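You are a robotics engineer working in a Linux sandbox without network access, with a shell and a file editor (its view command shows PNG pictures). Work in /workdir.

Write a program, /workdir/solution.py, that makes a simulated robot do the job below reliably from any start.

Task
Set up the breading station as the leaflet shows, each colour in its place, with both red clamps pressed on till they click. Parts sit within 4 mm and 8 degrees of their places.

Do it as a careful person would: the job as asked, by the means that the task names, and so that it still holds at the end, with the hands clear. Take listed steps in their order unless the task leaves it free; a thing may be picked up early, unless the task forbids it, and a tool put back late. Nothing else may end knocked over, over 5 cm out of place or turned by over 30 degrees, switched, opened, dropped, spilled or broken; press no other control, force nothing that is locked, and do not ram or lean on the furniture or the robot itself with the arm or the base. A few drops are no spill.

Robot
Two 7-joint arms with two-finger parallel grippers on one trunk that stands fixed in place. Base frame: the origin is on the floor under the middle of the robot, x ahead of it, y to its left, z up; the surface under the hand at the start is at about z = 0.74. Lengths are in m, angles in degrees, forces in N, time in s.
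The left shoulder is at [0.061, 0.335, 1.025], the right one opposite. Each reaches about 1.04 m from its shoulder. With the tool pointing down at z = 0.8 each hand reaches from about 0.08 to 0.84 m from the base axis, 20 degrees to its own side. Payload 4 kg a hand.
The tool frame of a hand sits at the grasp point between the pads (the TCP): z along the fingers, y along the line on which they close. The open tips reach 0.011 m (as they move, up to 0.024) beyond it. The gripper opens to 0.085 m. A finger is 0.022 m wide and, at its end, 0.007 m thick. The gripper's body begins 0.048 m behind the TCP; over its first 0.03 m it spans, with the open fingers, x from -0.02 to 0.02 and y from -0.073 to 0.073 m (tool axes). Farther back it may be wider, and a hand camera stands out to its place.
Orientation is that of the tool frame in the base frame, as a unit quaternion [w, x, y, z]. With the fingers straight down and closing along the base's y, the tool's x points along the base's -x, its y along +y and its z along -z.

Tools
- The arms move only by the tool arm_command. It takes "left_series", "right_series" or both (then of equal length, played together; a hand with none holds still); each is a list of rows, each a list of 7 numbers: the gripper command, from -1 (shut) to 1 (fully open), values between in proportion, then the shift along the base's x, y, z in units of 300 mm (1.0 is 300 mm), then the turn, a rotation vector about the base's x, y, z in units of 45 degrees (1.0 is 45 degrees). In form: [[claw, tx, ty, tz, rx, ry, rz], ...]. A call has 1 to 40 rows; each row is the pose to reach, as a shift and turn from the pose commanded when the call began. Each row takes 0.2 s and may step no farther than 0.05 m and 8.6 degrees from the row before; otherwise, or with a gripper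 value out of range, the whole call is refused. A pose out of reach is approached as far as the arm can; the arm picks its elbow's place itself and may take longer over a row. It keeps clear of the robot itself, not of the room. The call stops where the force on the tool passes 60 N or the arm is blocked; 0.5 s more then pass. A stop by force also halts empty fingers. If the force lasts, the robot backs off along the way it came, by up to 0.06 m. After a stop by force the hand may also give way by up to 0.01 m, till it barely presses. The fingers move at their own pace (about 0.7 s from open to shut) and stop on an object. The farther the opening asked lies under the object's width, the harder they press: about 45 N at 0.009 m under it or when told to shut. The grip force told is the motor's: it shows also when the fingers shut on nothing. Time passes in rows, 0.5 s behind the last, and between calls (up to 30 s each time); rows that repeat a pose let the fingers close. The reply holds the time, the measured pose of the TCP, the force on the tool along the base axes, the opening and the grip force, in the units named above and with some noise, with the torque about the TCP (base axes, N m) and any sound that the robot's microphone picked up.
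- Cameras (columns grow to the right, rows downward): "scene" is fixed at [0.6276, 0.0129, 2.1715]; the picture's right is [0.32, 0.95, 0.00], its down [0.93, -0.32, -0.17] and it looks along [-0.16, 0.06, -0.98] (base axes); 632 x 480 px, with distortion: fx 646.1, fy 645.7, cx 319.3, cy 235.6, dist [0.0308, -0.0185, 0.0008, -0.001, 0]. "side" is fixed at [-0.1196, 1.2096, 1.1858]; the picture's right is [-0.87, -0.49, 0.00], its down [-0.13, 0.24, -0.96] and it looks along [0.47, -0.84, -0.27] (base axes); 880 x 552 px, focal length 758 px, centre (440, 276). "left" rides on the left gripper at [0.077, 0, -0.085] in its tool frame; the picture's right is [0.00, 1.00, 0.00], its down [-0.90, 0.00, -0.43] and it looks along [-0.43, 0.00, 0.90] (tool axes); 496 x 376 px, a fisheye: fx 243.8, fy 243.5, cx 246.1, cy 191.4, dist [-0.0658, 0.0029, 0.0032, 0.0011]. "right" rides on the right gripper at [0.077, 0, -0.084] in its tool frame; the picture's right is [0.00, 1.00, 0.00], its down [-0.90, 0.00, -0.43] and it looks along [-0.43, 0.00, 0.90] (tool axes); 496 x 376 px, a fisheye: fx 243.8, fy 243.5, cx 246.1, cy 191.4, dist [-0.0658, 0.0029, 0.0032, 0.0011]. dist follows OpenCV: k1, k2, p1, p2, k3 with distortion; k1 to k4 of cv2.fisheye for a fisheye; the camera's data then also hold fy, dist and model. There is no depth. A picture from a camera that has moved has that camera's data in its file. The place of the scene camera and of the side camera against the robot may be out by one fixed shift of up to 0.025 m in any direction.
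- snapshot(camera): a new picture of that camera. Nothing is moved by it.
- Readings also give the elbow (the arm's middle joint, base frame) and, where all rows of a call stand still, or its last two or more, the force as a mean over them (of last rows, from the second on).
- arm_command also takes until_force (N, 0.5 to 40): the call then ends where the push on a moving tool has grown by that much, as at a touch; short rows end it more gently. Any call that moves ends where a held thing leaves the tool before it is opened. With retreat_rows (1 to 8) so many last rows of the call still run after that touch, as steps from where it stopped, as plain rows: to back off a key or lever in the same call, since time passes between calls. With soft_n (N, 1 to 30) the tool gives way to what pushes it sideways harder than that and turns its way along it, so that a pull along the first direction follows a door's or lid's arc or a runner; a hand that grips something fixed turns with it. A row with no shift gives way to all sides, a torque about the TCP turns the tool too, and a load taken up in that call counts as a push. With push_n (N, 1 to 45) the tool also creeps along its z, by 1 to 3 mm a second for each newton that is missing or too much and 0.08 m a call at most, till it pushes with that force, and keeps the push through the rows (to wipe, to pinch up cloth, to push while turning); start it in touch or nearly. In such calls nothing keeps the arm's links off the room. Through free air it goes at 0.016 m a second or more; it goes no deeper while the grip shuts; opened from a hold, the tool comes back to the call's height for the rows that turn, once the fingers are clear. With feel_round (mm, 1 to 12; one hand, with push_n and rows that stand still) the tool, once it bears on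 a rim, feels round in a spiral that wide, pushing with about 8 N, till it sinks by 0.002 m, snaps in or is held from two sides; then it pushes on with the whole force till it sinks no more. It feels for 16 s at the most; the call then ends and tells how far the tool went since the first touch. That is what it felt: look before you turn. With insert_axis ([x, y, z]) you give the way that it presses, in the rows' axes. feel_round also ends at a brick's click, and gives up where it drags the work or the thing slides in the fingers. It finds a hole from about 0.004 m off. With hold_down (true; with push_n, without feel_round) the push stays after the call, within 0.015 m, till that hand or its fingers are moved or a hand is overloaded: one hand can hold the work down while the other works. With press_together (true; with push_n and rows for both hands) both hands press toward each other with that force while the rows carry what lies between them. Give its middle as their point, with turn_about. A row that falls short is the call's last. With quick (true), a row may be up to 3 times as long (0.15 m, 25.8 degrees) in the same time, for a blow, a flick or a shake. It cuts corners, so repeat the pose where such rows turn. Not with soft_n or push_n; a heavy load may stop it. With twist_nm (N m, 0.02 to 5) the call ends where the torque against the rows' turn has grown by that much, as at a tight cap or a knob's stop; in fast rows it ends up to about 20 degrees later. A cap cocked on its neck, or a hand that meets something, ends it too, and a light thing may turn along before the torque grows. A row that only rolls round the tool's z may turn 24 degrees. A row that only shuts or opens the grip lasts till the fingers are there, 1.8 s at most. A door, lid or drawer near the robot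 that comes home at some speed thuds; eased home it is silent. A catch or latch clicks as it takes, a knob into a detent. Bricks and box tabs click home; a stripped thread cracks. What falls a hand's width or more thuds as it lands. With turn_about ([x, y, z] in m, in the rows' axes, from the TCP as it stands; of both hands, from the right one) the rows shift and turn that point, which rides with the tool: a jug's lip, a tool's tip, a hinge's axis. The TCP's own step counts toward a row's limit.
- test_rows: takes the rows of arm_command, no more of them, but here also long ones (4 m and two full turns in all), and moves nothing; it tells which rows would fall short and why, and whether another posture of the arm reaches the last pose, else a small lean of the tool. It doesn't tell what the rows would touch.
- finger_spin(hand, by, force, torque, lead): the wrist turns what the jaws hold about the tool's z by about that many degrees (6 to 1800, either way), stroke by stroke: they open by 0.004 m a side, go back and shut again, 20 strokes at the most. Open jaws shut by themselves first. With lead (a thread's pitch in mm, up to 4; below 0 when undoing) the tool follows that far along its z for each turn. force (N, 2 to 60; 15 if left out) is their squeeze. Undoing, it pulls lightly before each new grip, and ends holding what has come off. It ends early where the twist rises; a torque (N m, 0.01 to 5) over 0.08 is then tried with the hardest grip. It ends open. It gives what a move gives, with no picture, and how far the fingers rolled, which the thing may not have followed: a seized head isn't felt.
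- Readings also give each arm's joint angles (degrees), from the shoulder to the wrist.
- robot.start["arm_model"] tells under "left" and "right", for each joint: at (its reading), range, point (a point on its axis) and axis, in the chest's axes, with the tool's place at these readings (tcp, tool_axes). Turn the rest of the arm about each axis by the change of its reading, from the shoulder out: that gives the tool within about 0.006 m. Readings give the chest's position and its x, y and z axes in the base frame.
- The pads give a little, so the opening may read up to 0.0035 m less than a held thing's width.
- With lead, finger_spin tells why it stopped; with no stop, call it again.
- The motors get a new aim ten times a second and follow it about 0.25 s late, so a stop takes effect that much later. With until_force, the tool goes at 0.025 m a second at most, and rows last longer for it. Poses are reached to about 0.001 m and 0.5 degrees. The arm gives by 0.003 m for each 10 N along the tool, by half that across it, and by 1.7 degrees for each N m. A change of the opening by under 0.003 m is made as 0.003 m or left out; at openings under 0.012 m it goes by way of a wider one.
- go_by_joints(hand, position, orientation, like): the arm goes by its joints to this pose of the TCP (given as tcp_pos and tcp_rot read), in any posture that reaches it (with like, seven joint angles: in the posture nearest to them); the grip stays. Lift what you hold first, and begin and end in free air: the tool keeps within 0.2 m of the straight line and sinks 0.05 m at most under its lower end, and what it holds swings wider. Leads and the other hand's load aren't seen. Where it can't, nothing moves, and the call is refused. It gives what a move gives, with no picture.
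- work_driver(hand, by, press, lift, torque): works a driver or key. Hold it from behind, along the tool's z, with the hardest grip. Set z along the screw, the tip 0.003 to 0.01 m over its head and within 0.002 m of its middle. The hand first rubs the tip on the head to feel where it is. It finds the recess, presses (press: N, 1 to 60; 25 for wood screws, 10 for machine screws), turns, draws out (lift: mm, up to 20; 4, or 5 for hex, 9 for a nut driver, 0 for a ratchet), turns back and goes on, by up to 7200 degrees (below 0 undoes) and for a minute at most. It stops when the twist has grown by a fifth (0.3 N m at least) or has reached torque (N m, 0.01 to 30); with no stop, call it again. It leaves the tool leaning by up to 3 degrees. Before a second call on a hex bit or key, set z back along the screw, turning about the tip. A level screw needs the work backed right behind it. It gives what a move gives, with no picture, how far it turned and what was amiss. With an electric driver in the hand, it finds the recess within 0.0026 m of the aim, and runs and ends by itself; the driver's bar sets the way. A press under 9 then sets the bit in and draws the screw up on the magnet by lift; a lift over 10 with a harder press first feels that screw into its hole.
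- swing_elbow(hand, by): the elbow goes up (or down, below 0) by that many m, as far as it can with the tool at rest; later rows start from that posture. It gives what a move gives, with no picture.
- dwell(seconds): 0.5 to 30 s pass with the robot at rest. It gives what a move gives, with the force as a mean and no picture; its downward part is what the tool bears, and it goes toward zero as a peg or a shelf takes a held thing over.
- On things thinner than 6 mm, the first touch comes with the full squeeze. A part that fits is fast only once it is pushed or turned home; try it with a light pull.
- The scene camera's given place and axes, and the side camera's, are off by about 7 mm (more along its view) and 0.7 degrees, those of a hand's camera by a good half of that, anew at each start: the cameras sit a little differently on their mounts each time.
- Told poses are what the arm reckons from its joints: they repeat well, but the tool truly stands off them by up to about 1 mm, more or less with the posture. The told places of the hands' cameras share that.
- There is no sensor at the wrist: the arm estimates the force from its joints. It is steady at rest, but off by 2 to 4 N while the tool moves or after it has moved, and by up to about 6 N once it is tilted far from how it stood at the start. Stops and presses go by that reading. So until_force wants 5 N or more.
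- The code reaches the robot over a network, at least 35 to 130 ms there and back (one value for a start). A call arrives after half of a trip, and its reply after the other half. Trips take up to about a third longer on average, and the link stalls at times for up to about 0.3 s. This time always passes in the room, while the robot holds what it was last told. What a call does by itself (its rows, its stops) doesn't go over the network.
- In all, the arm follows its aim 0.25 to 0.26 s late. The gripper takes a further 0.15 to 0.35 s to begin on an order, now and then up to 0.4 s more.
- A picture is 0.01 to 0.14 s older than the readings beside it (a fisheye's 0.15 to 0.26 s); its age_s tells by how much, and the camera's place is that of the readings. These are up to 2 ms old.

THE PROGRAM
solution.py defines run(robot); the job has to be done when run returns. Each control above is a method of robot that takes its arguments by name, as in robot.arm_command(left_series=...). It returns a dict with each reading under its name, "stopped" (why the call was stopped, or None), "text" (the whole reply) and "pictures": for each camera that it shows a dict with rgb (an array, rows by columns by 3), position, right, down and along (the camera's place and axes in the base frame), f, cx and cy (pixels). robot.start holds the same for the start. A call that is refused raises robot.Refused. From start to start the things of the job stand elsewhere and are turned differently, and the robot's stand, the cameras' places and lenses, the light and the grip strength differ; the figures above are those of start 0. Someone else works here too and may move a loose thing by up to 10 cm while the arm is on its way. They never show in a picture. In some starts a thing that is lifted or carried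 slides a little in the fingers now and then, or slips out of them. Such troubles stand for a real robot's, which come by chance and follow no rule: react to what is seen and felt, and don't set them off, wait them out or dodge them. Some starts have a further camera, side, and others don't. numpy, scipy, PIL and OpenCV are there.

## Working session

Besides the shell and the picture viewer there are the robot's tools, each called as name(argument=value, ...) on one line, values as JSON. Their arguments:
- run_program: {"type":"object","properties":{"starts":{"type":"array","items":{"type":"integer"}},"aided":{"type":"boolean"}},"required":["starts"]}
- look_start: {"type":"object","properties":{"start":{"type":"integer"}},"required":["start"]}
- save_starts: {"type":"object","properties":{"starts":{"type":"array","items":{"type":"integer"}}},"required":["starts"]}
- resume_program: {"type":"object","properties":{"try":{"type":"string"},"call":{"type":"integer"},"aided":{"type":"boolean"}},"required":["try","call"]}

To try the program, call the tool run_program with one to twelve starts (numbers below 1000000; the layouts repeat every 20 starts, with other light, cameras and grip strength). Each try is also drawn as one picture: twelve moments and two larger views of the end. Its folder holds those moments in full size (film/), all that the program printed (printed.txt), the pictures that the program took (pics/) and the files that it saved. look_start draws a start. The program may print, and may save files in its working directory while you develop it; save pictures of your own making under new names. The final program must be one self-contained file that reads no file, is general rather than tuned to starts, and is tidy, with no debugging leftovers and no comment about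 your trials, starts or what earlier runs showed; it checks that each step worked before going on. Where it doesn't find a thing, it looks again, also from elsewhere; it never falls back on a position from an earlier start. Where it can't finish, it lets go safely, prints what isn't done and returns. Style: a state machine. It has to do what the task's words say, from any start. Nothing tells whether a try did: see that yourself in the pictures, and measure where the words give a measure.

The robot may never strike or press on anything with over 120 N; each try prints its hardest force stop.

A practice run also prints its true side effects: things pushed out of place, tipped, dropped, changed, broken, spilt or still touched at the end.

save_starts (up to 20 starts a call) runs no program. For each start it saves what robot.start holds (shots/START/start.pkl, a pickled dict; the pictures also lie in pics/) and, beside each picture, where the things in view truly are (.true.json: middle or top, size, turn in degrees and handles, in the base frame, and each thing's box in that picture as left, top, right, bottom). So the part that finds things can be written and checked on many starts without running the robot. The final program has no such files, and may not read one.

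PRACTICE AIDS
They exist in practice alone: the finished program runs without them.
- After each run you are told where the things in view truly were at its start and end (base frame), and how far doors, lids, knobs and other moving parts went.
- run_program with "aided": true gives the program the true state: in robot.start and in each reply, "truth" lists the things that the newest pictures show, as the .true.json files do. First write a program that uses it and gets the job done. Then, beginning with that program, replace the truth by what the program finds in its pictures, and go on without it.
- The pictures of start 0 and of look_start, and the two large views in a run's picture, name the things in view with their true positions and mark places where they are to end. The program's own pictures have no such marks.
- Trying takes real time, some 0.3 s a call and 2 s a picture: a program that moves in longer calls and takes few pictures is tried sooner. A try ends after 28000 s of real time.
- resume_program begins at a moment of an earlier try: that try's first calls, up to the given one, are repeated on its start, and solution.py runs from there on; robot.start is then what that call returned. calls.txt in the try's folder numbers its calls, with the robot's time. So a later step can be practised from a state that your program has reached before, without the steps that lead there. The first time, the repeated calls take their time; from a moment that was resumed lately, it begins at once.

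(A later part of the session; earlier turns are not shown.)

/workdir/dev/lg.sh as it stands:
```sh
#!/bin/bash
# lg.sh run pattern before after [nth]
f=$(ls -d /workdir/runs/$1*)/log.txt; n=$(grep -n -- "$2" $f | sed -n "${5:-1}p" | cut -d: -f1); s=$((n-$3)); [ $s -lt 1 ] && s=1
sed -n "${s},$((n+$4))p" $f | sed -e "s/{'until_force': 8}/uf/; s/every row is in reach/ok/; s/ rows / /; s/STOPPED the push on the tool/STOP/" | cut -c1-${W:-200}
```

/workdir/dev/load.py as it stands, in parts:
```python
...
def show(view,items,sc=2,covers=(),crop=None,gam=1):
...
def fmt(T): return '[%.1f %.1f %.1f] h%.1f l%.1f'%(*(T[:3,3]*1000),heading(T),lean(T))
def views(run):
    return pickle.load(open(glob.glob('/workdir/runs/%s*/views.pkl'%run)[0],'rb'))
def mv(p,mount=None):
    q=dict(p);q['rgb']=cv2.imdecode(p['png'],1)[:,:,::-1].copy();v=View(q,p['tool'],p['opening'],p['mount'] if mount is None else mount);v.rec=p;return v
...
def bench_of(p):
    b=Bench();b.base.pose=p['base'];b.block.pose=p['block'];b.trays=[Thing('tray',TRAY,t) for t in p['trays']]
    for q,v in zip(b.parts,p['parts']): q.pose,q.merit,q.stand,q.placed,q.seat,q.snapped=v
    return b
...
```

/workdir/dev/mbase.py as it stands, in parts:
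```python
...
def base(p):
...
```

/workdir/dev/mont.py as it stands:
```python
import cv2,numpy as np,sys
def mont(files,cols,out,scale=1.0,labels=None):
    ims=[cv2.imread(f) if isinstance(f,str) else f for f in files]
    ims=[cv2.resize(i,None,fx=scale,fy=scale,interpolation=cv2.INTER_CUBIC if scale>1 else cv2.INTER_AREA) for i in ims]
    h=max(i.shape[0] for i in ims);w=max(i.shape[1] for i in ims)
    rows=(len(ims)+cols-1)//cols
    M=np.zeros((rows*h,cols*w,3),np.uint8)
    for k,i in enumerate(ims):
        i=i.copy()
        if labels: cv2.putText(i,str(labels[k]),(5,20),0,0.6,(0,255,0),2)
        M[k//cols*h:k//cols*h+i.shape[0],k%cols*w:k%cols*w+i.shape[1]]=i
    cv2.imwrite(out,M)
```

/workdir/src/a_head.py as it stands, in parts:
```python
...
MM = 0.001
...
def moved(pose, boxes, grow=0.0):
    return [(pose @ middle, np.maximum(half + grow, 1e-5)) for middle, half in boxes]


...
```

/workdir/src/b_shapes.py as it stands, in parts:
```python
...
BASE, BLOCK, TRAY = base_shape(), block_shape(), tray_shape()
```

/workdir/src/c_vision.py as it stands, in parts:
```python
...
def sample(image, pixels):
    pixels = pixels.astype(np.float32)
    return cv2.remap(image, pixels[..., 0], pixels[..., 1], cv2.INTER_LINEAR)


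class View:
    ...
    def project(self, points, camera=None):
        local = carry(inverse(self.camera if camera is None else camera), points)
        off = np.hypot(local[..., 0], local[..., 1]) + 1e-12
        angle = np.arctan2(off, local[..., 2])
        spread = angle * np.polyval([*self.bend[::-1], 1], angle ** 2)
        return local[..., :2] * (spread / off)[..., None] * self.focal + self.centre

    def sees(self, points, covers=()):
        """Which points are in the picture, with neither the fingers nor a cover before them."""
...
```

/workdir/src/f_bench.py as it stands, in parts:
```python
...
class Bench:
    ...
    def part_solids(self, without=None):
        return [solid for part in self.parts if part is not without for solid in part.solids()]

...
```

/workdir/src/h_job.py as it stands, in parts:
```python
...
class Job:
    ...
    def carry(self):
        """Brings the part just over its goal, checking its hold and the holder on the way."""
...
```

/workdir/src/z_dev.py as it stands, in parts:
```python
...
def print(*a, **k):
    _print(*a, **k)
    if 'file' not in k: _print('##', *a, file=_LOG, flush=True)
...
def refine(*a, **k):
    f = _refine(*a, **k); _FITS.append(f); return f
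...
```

View /workdir/runs/010_start313/film.png

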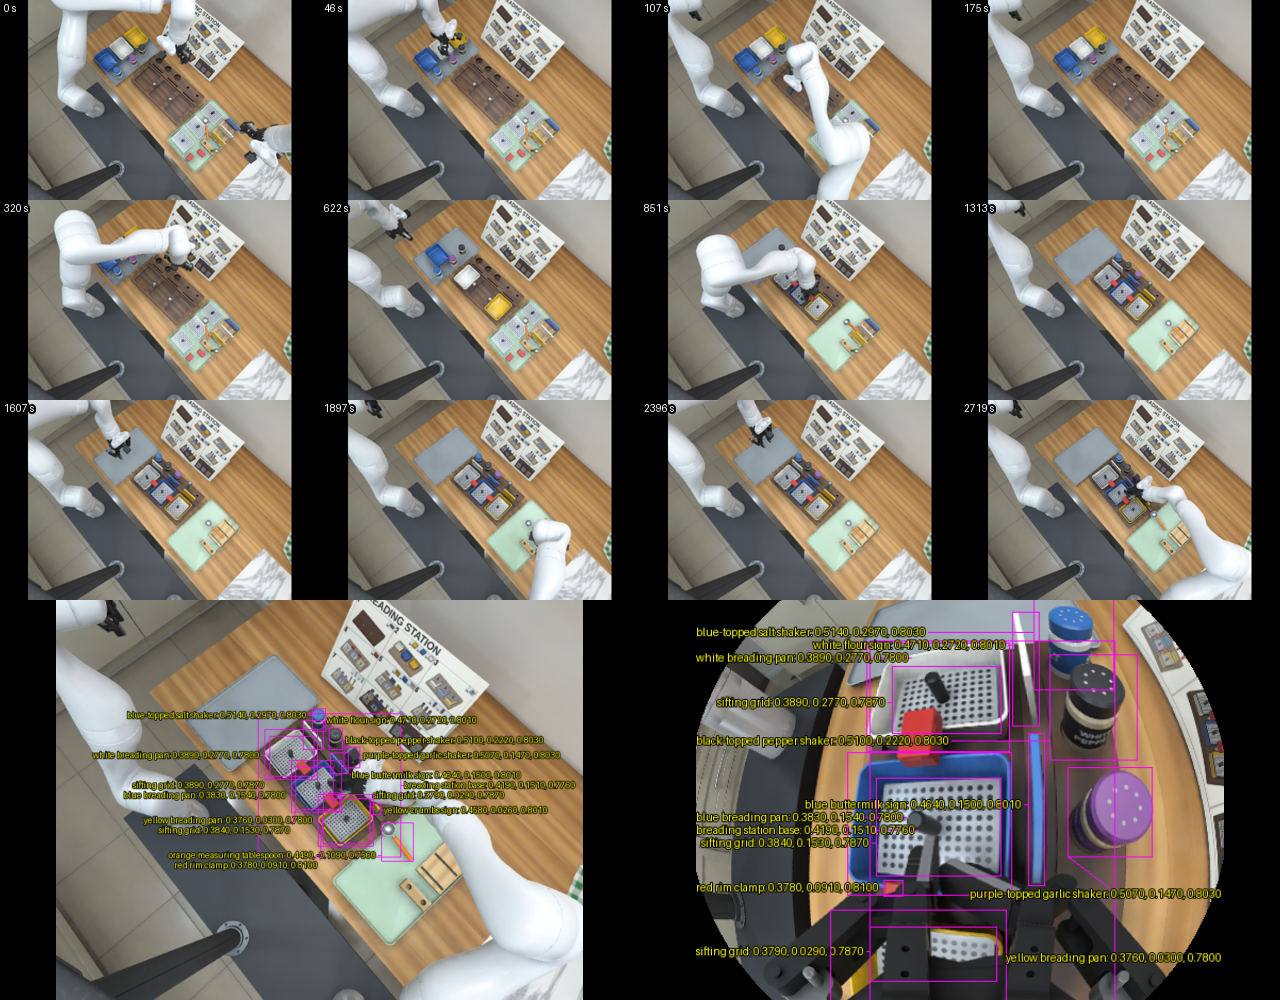

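```bash
cd /workdir; W=250 dev/lg.sh 010_start313 "the base is not where" -5 62 | grep -v "view\|fit " | cut -c1-250; W=200 dev/lg.sh 010_start317 "the base is not where" 12 22
```

```text
      fit kept [534.8 -268.3 744.2] h-89.9 l0.4 sup 0.85 n 205 col 0.98 merit 0.85 sh [-0.2 -0.4  0.2] tn [-0.4 -0.1 -0.1] tries 8
   track green spoon True newest 0.85 n 63
   539 t853 r 3 uf -> [0.5415, -0.2722, 0.8581] F[1.0, -1.3, 0.6] w29.9 j[5, 37, 17, 96, -36, 56, -59]  
   540 t854 r 2  -> [0.5415, -0.2722, 0.8581] F[1.1, -1.4, 0.7] w13.6 j[5, 37, 17, 96, -36, 56, -59]  
   541 t856 r 8  -> [0.5414, -0.2728, 0.8882] F[0.5, -0.4, -0.5] w13.6 j[6, 34, 18, 95, -34, 60, -61]  
   542 view 188
      fit kept [535.2 -268.9 774.4] h-89.6 l0.4 sup 0.95 n 55 col 0.93 merit 0.95 sh [-0.  -0.5 -0. ] tn [ 0.   0.  -0.3] tries 1
== carry green spoon real 1435
   543 t862 r 23  -> [0.6375, 0.0578, 0.9375] F[-0.2, -0.7, 0.2] w13.3 j[32, 52, 17, 50, -33, 73, -106]  
   544 view 189
      fit kept [631.6 63.5 823.7] h-91.0 l0.6 sup 0.84 n 55 col 0.93 merit 0.84 sh [-0.  -0.4 -0. ] tn [ 0.1 -0.2 -0.2] tries 5
   holder base False [546.0 148.6 739.6] h-90.8 l0.1 sup 0.42 n 92 col 0.47 merit 0.37
## green spoon: the base is not where it was
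== find_base green spoon real 1443
   545 t865 r 10  -> [0.4904, 0.0664, 0.9919] F[-0.7, 0.4, -0.8] w13.3 j[58, 49, 27, 45, -6, 96, -114]  
   546 view 190
   find base False [684.5 120.0 741.1] h-94.6 l0.2 sup 0.32 n 154 col 0.60 merit 0.32
   547 t869 r 16  -> [0.5582, 0.1513, 0.9924] F[-0.7, -0.3, -0.4] w13.3 j[50, 47, 6, 47, 3, 73, -32]  
   548 view 191
   find base False [546.4 146.5 734.9] h-91.2 l0.5 sup 0.42 n 174 col 0.59 merit 0.42
   549 t873 r 11  -> [0.5509, 0.0407, 0.9915] F[0.1, -0.2, 0.2] w13.3 j[27, 36, -12, 69, -1, 63, 32]  
   550 view 192
   find base False [545.9 151.4 740.4] h-91.2 l0.6 sup 0.49 n 213 col 0.72 merit 0.49
   551 t878 r 17  -> [0.4164, 0.1492, 0.9917] F[-0.4, -0.1, 1.2] w13.3 j[35, 52, -34, 44, 11, 93, 103]  
   552 view 193
   find base False [548.0 187.9 737.4] h-90.9 l0.3 sup 0.65 n 65 col 0.76 merit 0.65
   553 t884 r 24  -> [0.5065, -0.0288, 0.9923] F[-1.5, 0.8, -0.6] w13.3 j[45, 25, 9, 86, 5, 56, -37]  
   554 t888 r 13  -> [0.549, -0.1143, 0.9917] F[-0.7, 1.2, -0.8] w13.3 j[48, 38, 31, 69, -4, 80, -96]  
   555 view 194
   find base False [263.7 -194.6 739.7] h88.6 l0.1 sup 0.25 n 126 col 0.50 merit 0.23
   556 t893 r 22  -> [0.4519, 0.2568, 0.9917] F[-0.5, -1.1, 0.4] w13.3 j[54, 48, -7, 45, 6, 72, -2]  
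   557 view 195
   find base False [589.3 176.7 738.0] h-93.1 l0.2 sup 0.28 n 228 col 0.44 merit 0.24
## The base was not found.
## green spoon: nowhere to put itdev/lg.sh: line 3: n--5: arithmetic syntax error in expression (error token is "5")
sed: -e expression #1, char 1: unknown command: ','
```

```bash
cd /workdir; sed -i 's/s=\$((n-\$3))/s=$((n-($3)))/' dev/lg.sh; W=270 dev/lg.sh 010_start313 "the base is not where" -5 62 | grep -v "view\|fit " | cut -c1-270 | head -34; cd dev; cat > t30.py <<'P'
from load import *
rows=[]
for run,ids in (('010_start317',(189,191,192)),('010_start313',(331,332,333))):
    V=views(run)
    for i in ids:
        v=mv(V[i]);b=bench_of(V[i]);rows.append(show(v,[(BASE,b.base.pose)],1.3,b.part_solids(),gam=.8))
        f=refine(BASE,b.base.pose,[v],(4, 4, 0.2, 0.05, 0.05, 1), (5, 3, 2, 1.5),b.part_solids());print(i,fmt(f.pose),f.support,f.count)
mont(rows,3,'../view/a.png')
P
python t30.py
```

```text
   find base False [603.9 148.5 742.3] h93.3 l0.3 sup 0.30 n 177 col 0.58 merit 0.30
   874 t2660 r 16  -> [0.4502, 0.1512, 0.9917] F[0.6, 2.1, -1.2] w12.8 j[38, 40, -35, 67, -146, -70, 128]  
   find base False [574.4 125.0 740.5] h-86.8 l0.4 sup 0.27 n 234 col 0.50 merit 0.24
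   876 t2664 r 11  -> [0.4418, 0.0404, 0.992] F[1.1, 1.9, -1.7] w12.8 j[-1, 46, -78, 87, -134, -68, 175]  
   find base False [524.5 133.5 741.4] h88.6 l0.4 sup 0.31 n 222 col 0.37 merit 0.24
   878 t2667 r 17  -> [0.4242, 0.072, 0.9912] F[0.4, 3.7, -0.4] w12.8 j[15, 83, -130, 81, -90, -116, 175]  right hand out of reach, approached as far as the arm can: row 5 (row 5: joint 6, 7 at its end (1 is at the shoulder); short by 0.012 m and 7.0 degrees)
   find base False [608.3 202.5 737.0] h93.4 l0.2 sup 0.36 n 172 col 0.19 merit 0.20
   880 t2674 r 27  -> [0.4433, -0.115, 0.9927] F[1.1, 1.5, -1.3] w12.8 j[-2, 50, -85, 87, -123, -101, 29]  
   find base False [700.0 -187.5 733.7] h-91.3 l0.5 sup 0.28 n 107 col 0.50 merit 0.26
   882 t2680 r 22  -> [0.3855, 0.2962, 0.9914] F[1.5, 2.1, -1.0] w12.8 j[44, 68, -92, 44, -98, -94, 154]  
   find base False [541.2 176.3 735.1] h93.3 l0.4 sup 0.35 n 83 col 0.45 merit 0.31
## The base was not found.
## orange spoon: nowhere to put it
== put_back orange spoon real 4929
== carry orange spoon real 4929
   884 t2685 r 23  -> [0.4508, -0.0392, 0.8851] F[-0.3, 2.1, -0.5] w12.8 j[11, 80, -100, 72, -105, -118, 175]  right hand out of reach, approached as far as the arm can: row 15 (row 15: joint 6, 7 at its end (1 is at the shoulder); short by 0.018 m and 2.0 degrees)
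## orange spoon: the hand did not get there
== put_back orange spoon real 4940
== carry orange spoon real 4940
   886 t2686 r 10  -> [0.4513, -0.0473, 0.8827] F[-0.6, 1.4, -1.0] w12.8 j[10, 80, -100, 74, -105, -118, 175]  right hand out of reach, approached as far as the arm can: row 2 (row 2: joint 6, 7 at its end (1 is at the shoulder); short by 0.017 m and 2.0 degrees)
## orange spoon: the hand did not get there
== put_back orange spoon real 4944
== carry orange spoon real 4944
   888 t2688 r 10  -> [0.4512, -0.0595, 0.8786] F[-0.2, 2.2, -1.4] w12.8 j[8, 80, -99, 76, -105, -118, 175]  right hand out of reach, approached as far as the arm can: row 2 (row 2: joint 6, 7 at its end (1 is at the shoulder); short by 0.013 m and 1.0 degrees)
## orange spoon: the hand did not get there
== put_back orange spoon real 4948
== carry orange spoon real 4948
   890 t2689 r 9  -> [0.4516, -0.0676, 0.8748] F[0.2, 2.2, -1.4] w12.8 j[8, 80, -99, 77, -105, -117, 175]  right hand out of reach, approached as far as the arm can: row 2 (row 2: joint 6, 7 at its end (1 is at the shoulder); short by 0.019 m and 2.0 degrees)
## orange spoon: the hand did not get there
== put_back orange spoon real 4952
== carry orange spoon real 4952
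   892 t2690 r 9  -> [0.4528, -0.079, 0.8713] F[0.3, 2.3, -0.9] w12.8 j[6, 80, -98, 78, -105, -117, 175]  right hand out of reach, approached as far as the arm can: row 2 (row 2: joint 6, 7 at its end (1 is at the shoulder); short by 0.012 m and 1.0 degrees)
## orange spoon: the hand did not get there
== put_back orange spoon real 4957
189 [545.9 148.3 739.6] h-90.7 l0.1 0.4544595493171172 98
191 [546.6 148.1 739.6] h-91.1 l0.1 0.42218955886749476 160
192 [545.8 148.1 739.6] h-90.8 l0.1 0.556871116302947 137
331 [438.4 148.7 740.0] h-86.8 l0.1 0.558329324540343 78
332 [438.4 147.2 740.0] h-86.6 l0.1 0.6066762661845707 121
333 [438.2 147.3 740.0] h-86.5 l0.1 0.49129812805415746 172
```

View /workdir/view/a.png

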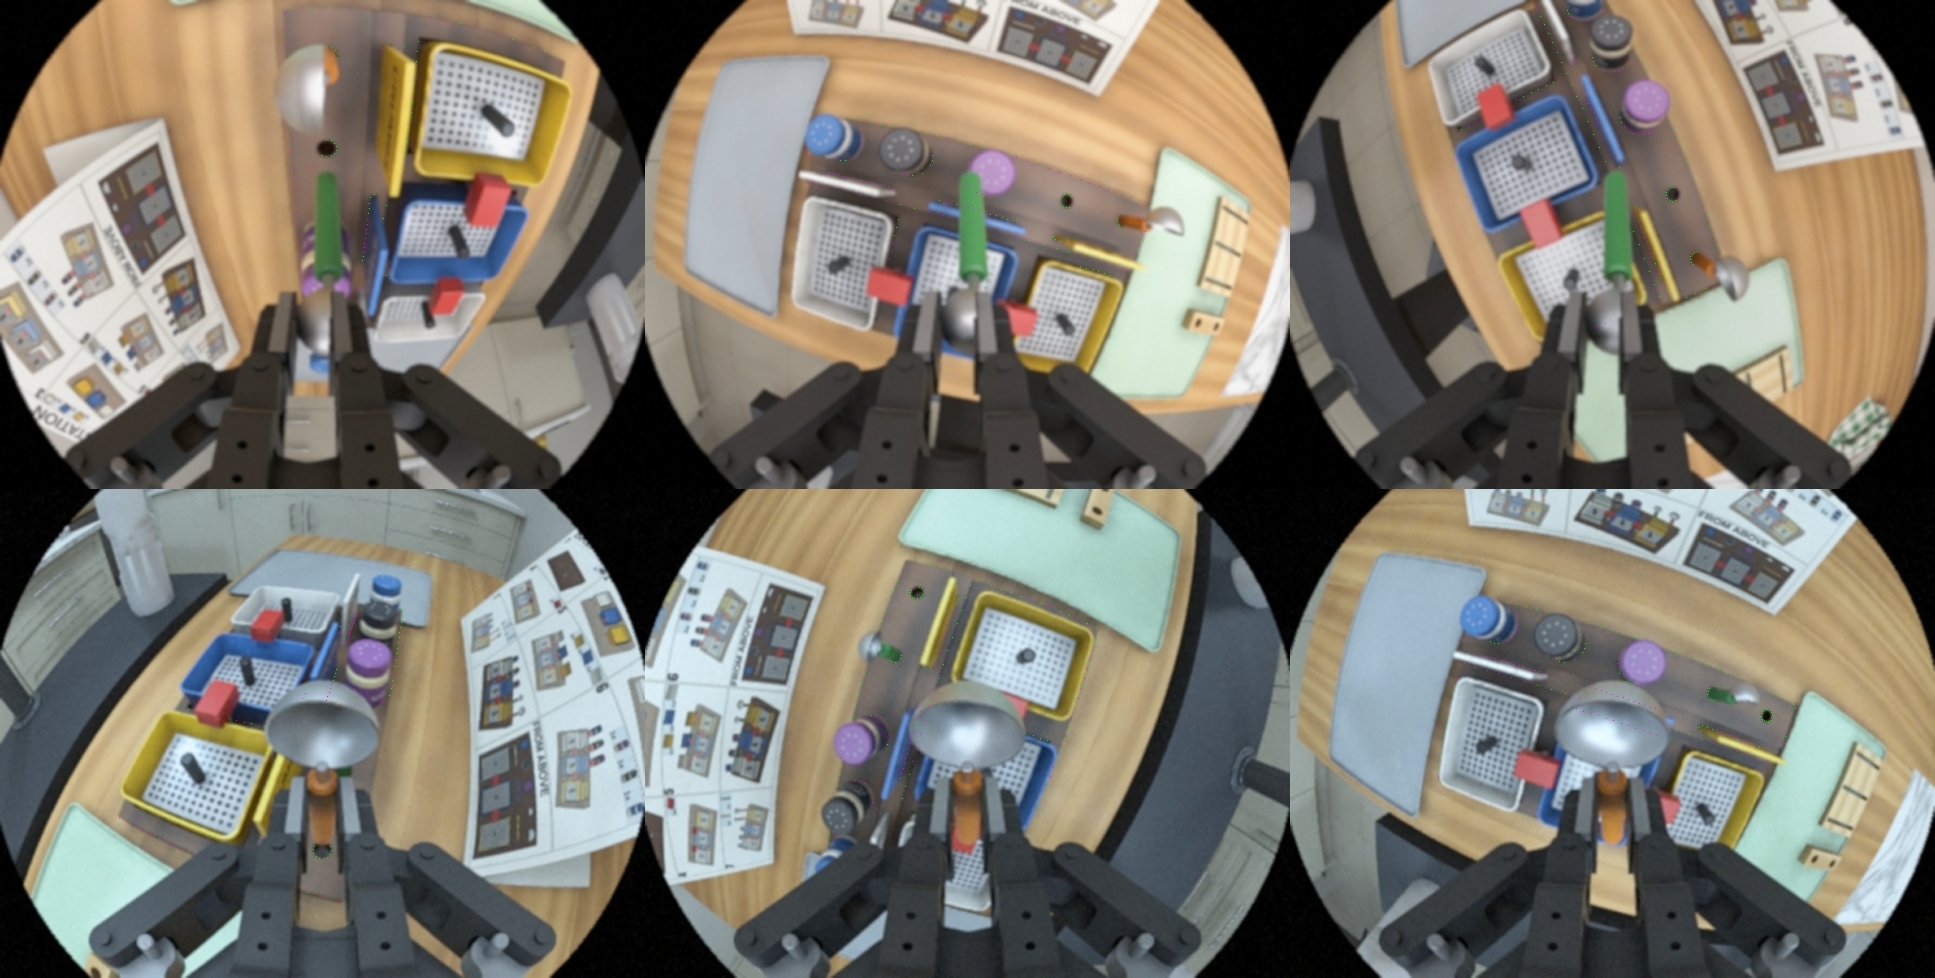

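```bash
cd /workdir/dev; cat > t31.py <<'P'
from load import *
import os
runs=sorted(os.path.basename(d) for d in glob.glob('../runs/007_*')+glob.glob('../runs/010_*'))
rows=[];data=[]
for run in runs:
    V=views(run)
    for hand in ('left','right'):
        P=[p for p in V[:30] if p['hand']==hand and p['state']=='survey']
        if len(P)<12: continue
        g=[];w=[];t=[]
        for p in P[:12]:
            im=cv2.imdecode(p['png'],1)[:,:,::-1].astype(np.float32)
            g.append(im[335:365,215:280].reshape(-1,3).mean(0))
        data.append((run,hand,np.array(g)))
        rows.append(cv2.resize(cv2.imdecode(P[9]['png'],1),None,fx=.5,fy=.5,interpolation=cv2.INTER_AREA))
        g=np.array(g);c=g/g[:,1:2]
        print(run[-3:],hand[0],'palm',g.mean(0).round(0),'r/g %.2f±%.2f b/g %.2f±%.2f'%(c[:,0].mean(),c[:,0].std(),c[:,2].mean(),c[:,2].std()))
mont(rows,8,'../view/a.png')
P
python t31.py
```

```text
200 l palm [61. 54. 47.] r/g 1.13±0.02 b/g 0.86±0.03
200 r palm [123. 108.  91.] r/g 1.14±0.11 b/g 0.84±0.09
202 l palm [54. 48. 43.] r/g 1.11±0.03 b/g 0.88±0.04
202 r palm [61. 57. 51.] r/g 1.07±0.04 b/g 0.89±0.04
203 l palm [45. 40. 34.] r/g 1.12±0.04 b/g 0.84±0.05
203 r palm [107.  88.  68.] r/g 1.22±0.10 b/g 0.77±0.07
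204 l palm [47. 43. 36.] r/g 1.10±0.05 b/g 0.85±0.05
204 r palm [39. 37. 33.] r/g 1.04±0.03 b/g 0.87±0.04
205 l palm [111.  93.  77.] r/g 1.20±0.09 b/g 0.83±0.10
205 r palm [52. 47. 40.] r/g 1.11±0.03 b/g 0.85±0.03
206 l palm [45. 44. 40.] r/g 1.04±0.03 b/g 0.90±0.04
206 r palm [86. 77. 64.] r/g 1.12±0.09 b/g 0.83±0.08
207 l palm [63. 56. 47.] r/g 1.13±0.06 b/g 0.84±0.06
207 r palm [99. 86. 71.] r/g 1.16±0.12 b/g 0.82±0.10
213 l palm [91. 79. 67.] r/g 1.16±0.09 b/g 0.84±0.08
213 r palm [132. 112.  92.] r/g 1.19±0.13 b/g 0.83±0.11
214 l palm [116. 105.  88.] r/g 1.11±0.08 b/g 0.84±0.07
214 r palm [62. 56. 49.] r/g 1.10±0.07 b/g 0.87±0.06
218 l palm [150. 130. 104.] r/g 1.17±0.09 b/g 0.80±0.07
218 r palm [62. 54. 46.] r/g 1.15±0.05 b/g 0.84±0.04
219 l palm [39. 35. 29.] r/g 1.12±0.05 b/g 0.84±0.06
219 r palm [132. 118.  93.] r/g 1.13±0.10 b/g 0.78±0.11
301 l palm [145. 120.  93.] r/g 1.21±0.09 b/g 0.77±0.08
301 r palm [101.  90.  75.] r/g 1.13±0.09 b/g 0.84±0.09
302 l palm [90. 91. 81.] r/g 0.99±0.07 b/g 0.88±0.09
302 r palm [45. 42. 36.] r/g 1.07±0.04 b/g 0.87±0.03
304 l palm [67. 56. 45.] r/g 1.20±0.06 b/g 0.79±0.06
304 r palm [42. 37. 30.] r/g 1.16±0.04 b/g 0.81±0.04
305 l palm [45. 41. 36.] r/g 1.10±0.04 b/g 0.87±0.04
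305 r palm [58. 52. 45.] r/g 1.12±0.06 b/g 0.85±0.06
306 l palm [46. 45. 42.] r/g 1.01±0.03 b/g 0.93±0.04
306 r palm [39. 39. 35.] r/g 1.02±0.02 b/g 0.92±0.03
313 l palm [77. 71. 63.] r/g 1.09±0.06 b/g 0.88±0.06
313 r palm [39. 42. 42.] r/g 0.93±0.04 b/g 1.01±0.05
314 l palm [58. 55. 49.] r/g 1.06±0.02 b/g 0.90±0.04
314 r palm [35. 33. 30.] r/g 1.07±0.04 b/g 0.91±0.03
317 l palm [86. 75. 65.] r/g 1.15±0.05 b/g 0.87±0.05
317 r palm [102.  90.  78.] r/g 1.13±0.10 b/g 0.87±0.10
```

View /workdir/view/a.png

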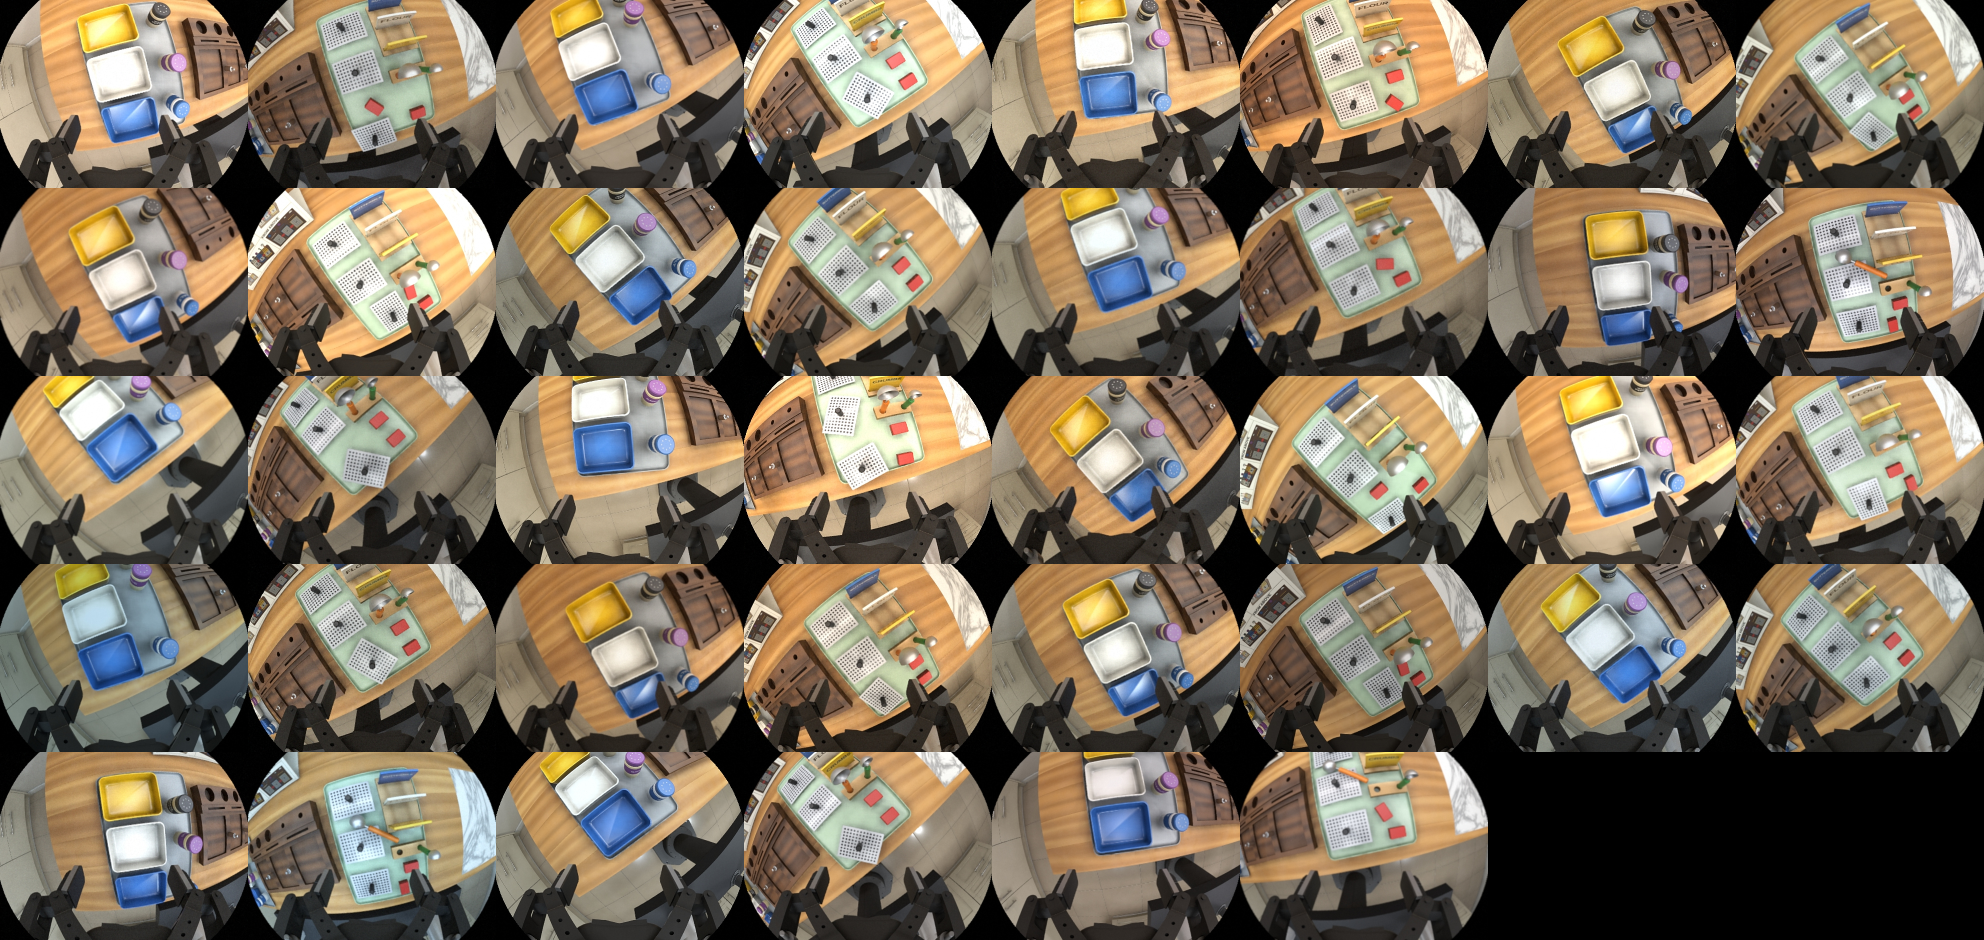

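```bash
cd /workdir/dev; cat > t32.py <<'P'
from load import *
import os
runs=sorted(os.path.basename(d) for d in glob.glob('../runs/007_*')+glob.glob('../runs/010_*'))
deck=np.array([(x,y,z) for x in range(-170,171,10) for y,z in((-106,30),(31,30),(-37,20),(-70,20),(0,20),(63,44))])*MM
ring=np.array([(x,y,0) for x in range(-170,171,10) for y in(-150,-135,135,150)])*MM
out=[]
for run in runs:
    V=views(run)
    for hand in ('left','right'):
        P=[p for p in V[:30] if p['hand']==hand and p['state']=='survey']
        if len(P)<12: continue
        last=V[26];base=last['base'];vs=[mv(p,P[-1]['mount']) for p in P[:12]]
        def col(pts,vs,cov=()):
            c=np.concatenate([sample(v.image,v.project(pts)[None])[0][v.sees(pts,cov)] for v in vs]);return np.median(c,0)
        d=col(carry(base,deck),vs[:8]);t=col(carry(base,ring),vs[:8],moved(base,BASE.solids))
        poses=last['poses'] if 'poses' in last else {q.name:q.pose for q in bench_of(last).parts}
        T=poses.get('white pan') if hand=='left' else next((T for n,T in poses.items() if 'grid' in n and T is not None),None)
        pts=np.array([(x,y,4) for x in range(-30,31,6) for y in range(-40,41,6)] if hand=='left' else [(x,y,9) for x in range(-36,37,8) for y in range(-48,49,8)])*MM
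        w=col(carry(T,pts),vs[8:]) if T is not None else np.full(3,np.nan)
        out.append((hand=='left',d,t,w))
        r=lambda c:'%3.0f %.2f %.2f'%(c[1],c[0]/c[1],c[2]/c[1])
        print(run[-3:],hand[0],'deck',r(d),'table',r(t),'white',r(w),'| white/deck %.2f %.2f  white/table %.2f %.2f'%(*((w/d)/(w/d)[1])[::2],*((w/t)/(w/t)[1])[::2]))
for k in (1,2,3):
    c=np.array([o[k] for o in out]);print(np.nanmedian(c,0),np.nanmedian(c/c[:,1:2],0))
P
python t32.py
```

```text
200 l deck 110 1.30 0.83 table 173 1.31 0.65 white 254 1.00 0.98 | white/deck 0.77 1.19  white/table 0.76 1.51
200 r deck 100 1.27 0.85 table 169 1.27 0.67 white 212 0.98 1.01 | white/deck 0.78 1.19  white/table 0.77 1.51
202 l deck 107 1.27 0.84 table 161 1.31 0.67 white 253 1.01 0.98 | white/deck 0.79 1.16  white/table 0.77 1.46
202 r deck 110 1.23 0.85 table 169 1.28 0.67 white 253 1.00 1.00 | white/deck 0.81 1.17  white/table 0.78 1.48
203 l deck 104 1.30 0.81 table 160 1.32 0.63 white 253 1.00 0.99 | white/deck 0.77 1.21  white/table 0.76 1.56
203 r deck 106 1.39 0.77 table 175 1.40 0.60 white 251 1.01 0.95 | white/deck 0.73 1.23  white/table 0.72 1.57
204 l deck 106 1.26 0.81 table 168 1.31 0.64 white 248 1.01 0.95 | white/deck 0.80 1.17  white/table 0.77 1.48
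204 r deck  96 1.23 0.83 table 154 1.26 0.65 white 224 0.98 0.99 | white/deck 0.79 1.19  white/table 0.77 1.52
205 l deck 113 1.32 0.81 table 155 1.37 0.64 white 253 1.00 0.95 | white/deck 0.76 1.18  white/table 0.73 1.49
205 r deck 100 1.30 0.79 table 146 1.36 0.62 white 243 1.01 0.98 | white/deck 0.77 1.23  white/table 0.74 1.58
206 l deck 110 1.20 0.87 table 176 1.24 0.69 white 240 0.98 0.98 | white/deck 0.81 1.13  white/table 0.79 1.41
206 r deck 100 1.26 0.83 table 167 1.28 0.66 white 221 0.99 0.99 | white/deck 0.79 1.19  white/table 0.77 1.50
207 l deck  92 1.25 0.85 table 149 1.28 0.67 white 248 0.97 0.98 | white/deck 0.78 1.16  white/table 0.76 1.47
207 r deck  79 1.28 0.84 table 129 1.30 0.65 white 197 0.99 1.01 | white/deck 0.78 1.19  white/table 0.76 1.55
213 l deck  91 1.24 0.88 table 144 1.28 0.68 white 217 1.00 0.99 | white/deck 0.81 1.13  white/table 0.78 1.46
213 r deck  81 1.27 0.86 table 142 1.29 0.67 white 216 1.00 1.03 | white/deck 0.78 1.20  white/table 0.77 1.54
214 l deck 109 1.20 0.87 table 173 1.23 0.69 white 255 1.00 1.00 | white/deck 0.83 1.16  white/table 0.81 1.45
214 r deck  93 1.24 0.86 table 151 1.26 0.67 white 195 0.98 1.02 | white/deck 0.79 1.19  white/table 0.78 1.51
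218 l deck 116 1.27 0.82 table 177 1.28 0.66 white 254 1.00 1.00 | white/deck 0.78 1.22  white/table 0.78 1.50
218 r deck 103 1.34 0.80 table 170 1.35 0.63 white 253 1.00 0.99 | white/deck 0.75 1.24  white/table 0.74 1.57
219 l deck  98 1.29 0.82 table 156 1.32 0.64 white 230 1.03 0.93 | white/deck 0.80 1.14  white/table 0.78 1.45
219 r deck 106 1.21 0.83 table 173 1.25 0.65 white 239 0.97 0.99 | white/deck 0.80 1.20  white/table 0.78 1.53
301 l deck 119 1.32 0.80 table 197 1.28 0.63 white 255 1.00 1.00 | white/deck 0.76 1.25  white/table 0.78 1.59
301 r deck  95 1.27 0.84 table 161 1.28 0.66 white 229 0.98 1.02 | white/deck 0.77 1.22  white/table 0.77 1.54
302 l deck  89 1.08 0.91 table 141 1.11 0.71 white 210 0.86 1.05 | white/deck 0.80 1.16  white/table 0.78 1.48
302 r deck  89 1.24 0.83 table 138 1.30 0.65 white 220 0.98 0.99 | white/deck 0.79 1.20  white/table 0.76 1.52
304 l deck  92 1.32 0.80 table 144 1.34 0.63 white 213 1.04 0.93 | white/deck 0.79 1.16  white/table 0.77 1.48
304 r deck  87 1.34 0.78 table 142 1.36 0.62 white 214 1.04 0.95 | white/deck 0.78 1.22  white/table 0.77 1.53
305 l deck  94 1.27 0.82 table 133 1.32 0.65 white 230 1.00 0.96 | white/deck 0.79 1.16  white/table 0.76 1.47
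305 r deck  75 1.29 0.81 table 108 1.37 0.64 white 174 1.00 1.00 | white/deck 0.77 1.23  white/table 0.73 1.55
306 l deck  98 1.15 0.90 table 156 1.19 0.71 white 229 0.95 1.02 | white/deck 0.82 1.13  white/table 0.80 1.44
306 r deck  97 1.19 0.88 table 161 1.23 0.68 white 213 0.96 1.02 | white/deck 0.81 1.16  white/table 0.78 1.51
313 l deck  97 1.19 0.89 table 154 1.23 0.71 white 225 0.97 1.01 | white/deck 0.81 1.14  white/table 0.79 1.42
313 r deck  88 1.08 0.94 table 148 1.12 0.75 white nan nan nan | white/deck nan nan  white/table nan nan
314 l deck 113 1.21 0.89 table 175 1.23 0.71 white 255 0.97 1.00 | white/deck 0.80 1.13  white/table 0.79 1.41
314 r deck  90 1.26 0.87 table 147 1.29 0.68 white 219 0.99 1.02 | white/deck 0.79 1.18  white/table 0.77 1.50
317 l deck 105 1.29 0.87 table 160 1.33 0.69 white 241 1.04 0.98 | white/deck 0.80 1.13  white/table 0.78 1.42
317 r deck  93 1.25 0.87 table 154 1.29 0.69 white 218 0.99 1.03 | white/deck 0.80 1.18  white/table 0.77 1.49
[123.42474  98.33893  82.54289] [1.2644165  1.         0.84019303]
[202.3363   155.8789   106.729004] [1.2855952 1.        0.6639916]
[230.22189331 230.17163086 232.90719604] [0.99552956 1.         0.99266466]
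```

```bash
cd /workdir; f() { dev/lg.sh "$@" | grep -v "view\|test_rows" | sed -e 's/ j\[.*\] */ /; s/merit [0-9.]* //; s/tries.*//' ; echo; }; W=260; export W; f 010_start301 "did not go in" 22 44; f 010_start314 "white pan: it did not" 18 14
```

```text
      fit kept [368.9 -328.8 744.1] h87.4 l0.1 sup 0.96 n 126 col 0.99 sh [-0.1  0.1  0.1] tn [ 0.  -0.1  0.3] 
   track clamp True newest 0.95 n 42
   225 t390 r 2  -> [0.3694, -0.3284, 0.7744] F[-0.6, 0.3, 2.6] w26.0 
   226 t392 r 8  -> [0.3694, -0.3284, 0.8038] F[-2.3, -0.4, 1.0] w26.0 
      fit kept [369.0 -328.7 773.5] h87.3 l0.1 sup 0.90 n 24 col 0.98 sh [-0.2 -0.  -0. ] tn [-0.1 -0.   0. ] 
== carry clamp real 650
   228 t396 r 17  -> [0.4274, -0.0176, 0.8832] F[-1.1, -0.4, -0.5] w26.0 
      fit kept [427.2 -18.0 853.1] h93.0 l0.3 sup 0.87 n 24 col 0.98 sh [-0.1 -0.2 -0.2] tn [-0.  -0.2 -0. ] 
   holder base True [460.7 46.4 739.9] h-87.1 l0.2 sup 0.99 n 189 col 0.62 merit 0.99
   230 t397 r 1  -> [0.4268, -0.0174, 0.863] F[0.5, 0.3, 1.4] w26.0 
   231 t399 r 5 uf -> [0.4266, -0.0167, 0.8493] F[-0.8, 0.1, 1.6] w26.0 
      fit kept [426.1 -17.1 819.1] h92.8 l0.2 sup 0.76 n 24 col 0.98 sh [-0.1  0.1 -0.1] tn [-0.1 -0.1  0.2] 
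   holder base True [460.8 46.8 739.8] h-87.1 l0.2 sup 0.98 n 154 col 0.30 merit 0.69
== insert clamp real 665
   233 t400 r 2 uf -> [0.4275, -0.0164, 0.8459] F[-1.2, 0.1, 0.7] w26.0 
   234 t401 r 9 uf -> [0.4273, -0.0165, 0.8425] F[-2.1, -0.5, 0.2] w26.0 STOPPED stopped in row 5 (right hand): the force on the tool changed by as much as  
      fit kept [426.8 -16.7 812.4] h92.8 l0.2 sup 0.65 n 24 col 0.98 sh [-0.3  0.  -0.2] tn [-0.1 -0.1  0.1] 
   236 t403 r 4  -> [0.4276, -0.0164, 0.853] F[-1.2, -0.9, -1.2] w26.0 
## clamp: it did not go in
== carry clamp real 677
   237 t405 r 6  -> [0.4277, -0.0166, 0.8829] F[-1.0, 1.1, 0.7] w26.0 
      fit kept [427.2 -17.2 852.6] h93.5 l0.4 sup 0.86 n 24 col 0.98 sh [ 0.  -0.2 -0. ] tn [-0.1 -0.1  0. ] 
   holder base True [460.9 46.5 739.8] h-87.1 l0.2 sup 0.98 n 196 col 0.62 merit 0.98
   239 t406 r 1  -> [0.4267, -0.0171, 0.8629] F[-0.9, 1.3, 2.2] w26.0 
   240 t407 r 5 uf -> [0.4273, -0.0169, 0.8494] F[-0.9, 0.4, 2.8] w26.0 
      fit kept [427.0 -17.4 819.2] h92.9 l0.2 sup 0.76 n 24 col 0.98 sh [-0.  -0.1 -0.1] tn [-0.1 -0.1  0.1] 
   holder base True [461.1 46.7 739.8] h-87.1 l0.2 sup 0.98 n 154 col 0.59 merit 0.97
== insert clamp real 689
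   242 t408 r 2 uf -> [0.4277, -0.0168, 0.8452] F[-1.2, 0.5, 2.9] w26.0 
   243 t411 r 9 uf -> [0.4273, -0.0168, 0.8318] F[-0.5, 0.4, 5.4] w26.0 
      fit kept [426.8 -17.0 801.7] h92.8 l0.2 sup 0.84 n 24 col 0.98 sh [-0.3  0.1 -0.2] tn [-0.1 -0.1  0.1] 
== press clamp real 699
   245 t413 r 21 {'until_force': 20} -> [0.4273, -0.0168, 0.8318] F[-1.2, 0.3, 3.0] w26.0 STOPPED stopped in row 9 (right hand): the force on the tool changed by as much as  
   246 t417 r 21 {'until_force': 40} -> [0.4272, -0.0172, 0.8308] F[-4.1, -1.4, 5.9] w26.0 STOPPED stopped in row 16 (right hand): the force on the tool changed by as much as heard: snap
== release clamp real 719
   247 t419 r 2  -> [0.4269, -0.0161, 0.8308] F[-0.8, 0.1, 2.5] w40.5 
   248 t420 r 3  -> [0.4272, -0.0161, 0.8507] F[-0.3, 1.3, 0.7] w40.5 
   249 t421 r 4  -> [0.4266, -0.0159, 0.9005] F[0.1, 0.3, 0.1] w40.5 
== inspect clamp real 723
   251 t423 r 6  -> [0.3668, -0.0193, 0.93] F[0.0, -0.3, 1.3] w40.5 
   holder base True [460.8 46.5 739.6] h-87.1 l0.2 sup 0.95 n 405 col 0.37 merit 0.75
      fit kept [426.7 -17.2 799.4] h92.9 l0.2 sup 0.93 n 84 col 0.99 sh [-0.1  0.1 -0.1] tn [0.1 0.3 0. ] 
   seat clamp True 0.1 mm 0.3 deg
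== choose clamp real 727
   plan clamp [314.7 -356.2 743.4] h0.8 l0.5 right cost 2.20 grasp [1.6 -0.0 30.0] h180 l5 goal base [420.5 106.6 799.4] h92.9 l0.2 detour 0.0
== approach clamp real 728
== choose clamp real 731
   plan clamp [314.7 -356.2 743.4] h0.8 l0.5 right cost 2.50 grasp [3.1 0.0 34.3] h0 l10 goal base [420.5 106.6 799.4] h92.9 l0.2 detour 0.0
== approach clamp real 732
   255 t430 r 18  -> [0.3298, -0.4155, 0.877] F[-1.2, 0.7, 0.5] w40.5 
      fit kept [315.2 -356.3 744.0] h1.0 l0.0 sup 0.99 n 42 col 0.98 sh [ 0.6 -0.2  0. ] tn [-0.   0.   0.2] 
   track clamp True newest 0.99 n 42
   257 t432 r 7  -> [0.3309, -0.3559, 0.847] F[-1.8, -0.3, 0.6] w40.5 
      fit kept [315.1 -356.1 743.8] h0.9 l0.4 sup 0.99 n 84 col 0.99 sh [-0.   0.3 -0.2] tn [-0.4  0.2 -0.1] 

      fit kept [570.8 319.7 774.9] h-179.8 l0.4 sup 0.96 n 84 col 0.71 sh [-0.1  0.4 -0. ] tn [ 0.1 -0.1 -0. ] 
== carry white pan real 241
   71 t160 l 20  -> [0.4915, 0.0719, 0.8495] F[1.0, -0.5, -0.6] w2.7 
      fit kept [553.0 71.2 808.6] h-90.8 l0.1 sup 0.95 n 81 col 0.89 sh [-0.2 -0.1 -0.1] tn [ 0.2  0.  -0. ] 
   holder base True [591.1 -53.5 739.6] h-90.6 l0.1 sup 0.80 n 56 col 0.78 merit 0.80
   73 t161 l 1  -> [0.4943, 0.0721, 0.83] F[1.1, 0.0, -2.2] w2.7 
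   74 t162 l 5 uf -> [0.4936, 0.0712, 0.8166] F[0.6, 0.8, -1.0] w2.7 
      fit kept [555.1 70.2 775.7] h-90.9 l0.4 sup 0.96 n 81 col 0.90 sh [-0.2 -0.2 -0. ] tn [ 0.3 -0.  -0. ] 
   holder base True [593.9 -53.6 739.7] h-90.6 l0.2 sup 0.76 n 109 col 0.50 merit 0.70
== insert white pan real 255
   76 t164 l 2 uf -> [0.4969, 0.0711, 0.8135] F[-0.4, -1.2, -1.5] w2.7 
   77 t166 l 8 uf -> [0.4956, 0.0713, 0.8045] F[1.3, -0.2, -0.2] w2.7 STOPPED stopped in row 7 (left hand): the force on the tool changed by as much as w 
      fit kept [557.7 70.9 764.5] h-90.4 l1.0 sup 0.97 n 81 col 0.91 sh [-0.2 -0.1 -0.1] tn [ 0.2 -0.   0. ] 
   79 t167 l 5  -> [0.4957, 0.0715, 0.8203] F[2.2, 0.2, -3.0] w2.7 
## white pan: it did not go in
== carry white pan real 262
   80 t169 l 8  -> [0.4969, 0.0713, 0.85] F[1.2, 2.0, -0.6] w2.7 
      fit kept [558.3 71.0 809.0] h-90.4 l0.2 sup 0.92 n 81 col 0.90 sh [-0.3 -0.2 -0.1] tn [0.3 0.  0. ] 
   holder base True [590.9 -53.4 739.7] h-90.7 l0.2 sup 0.85 n 60 col 0.77 merit 0.85
   82 t170 l 1  -> [0.4937, 0.0723, 0.8305] F[-0.5, 0.8, -2.1] w2.7 
   83 t172 l 5 uf -> [0.4944, 0.0714, 0.8162] F[0.4, 2.8, -0.6] w2.7 
      fit kept [556.1 70.8 775.6] h-90.5 l0.6 sup 0.93 n 82 col 0.91 sh [-0.2 -0.2 -0. ] tn [ 0.2 -0.1  0.2] 
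   holder base True [594.2 -53.7 739.8] h-90.7 l0.2 sup 0.77 n 102 col 0.50 merit 0.70
== insert white pan real 273
   85 t173 l 2 uf -> [0.4969, 0.0712, 0.8136] F[2.5, 1.0, -1.4] w2.7 
   86 t175 l 8 uf -> [0.4963, 0.0706, 0.8053] F[-1.5, 1.1, 0.4] w2.7 STOPPED stopped in row 7 (left hand): the force on the tool changed by as much as w 
   87 t192 l 3 {'push_n': 8, 'feel_round': 2, 'insert_axis': [0, 0, -1]} -> [0.4939, 0.0742, 0.8002] F[-0.3, -0.6, 8.9] w2.7 
```

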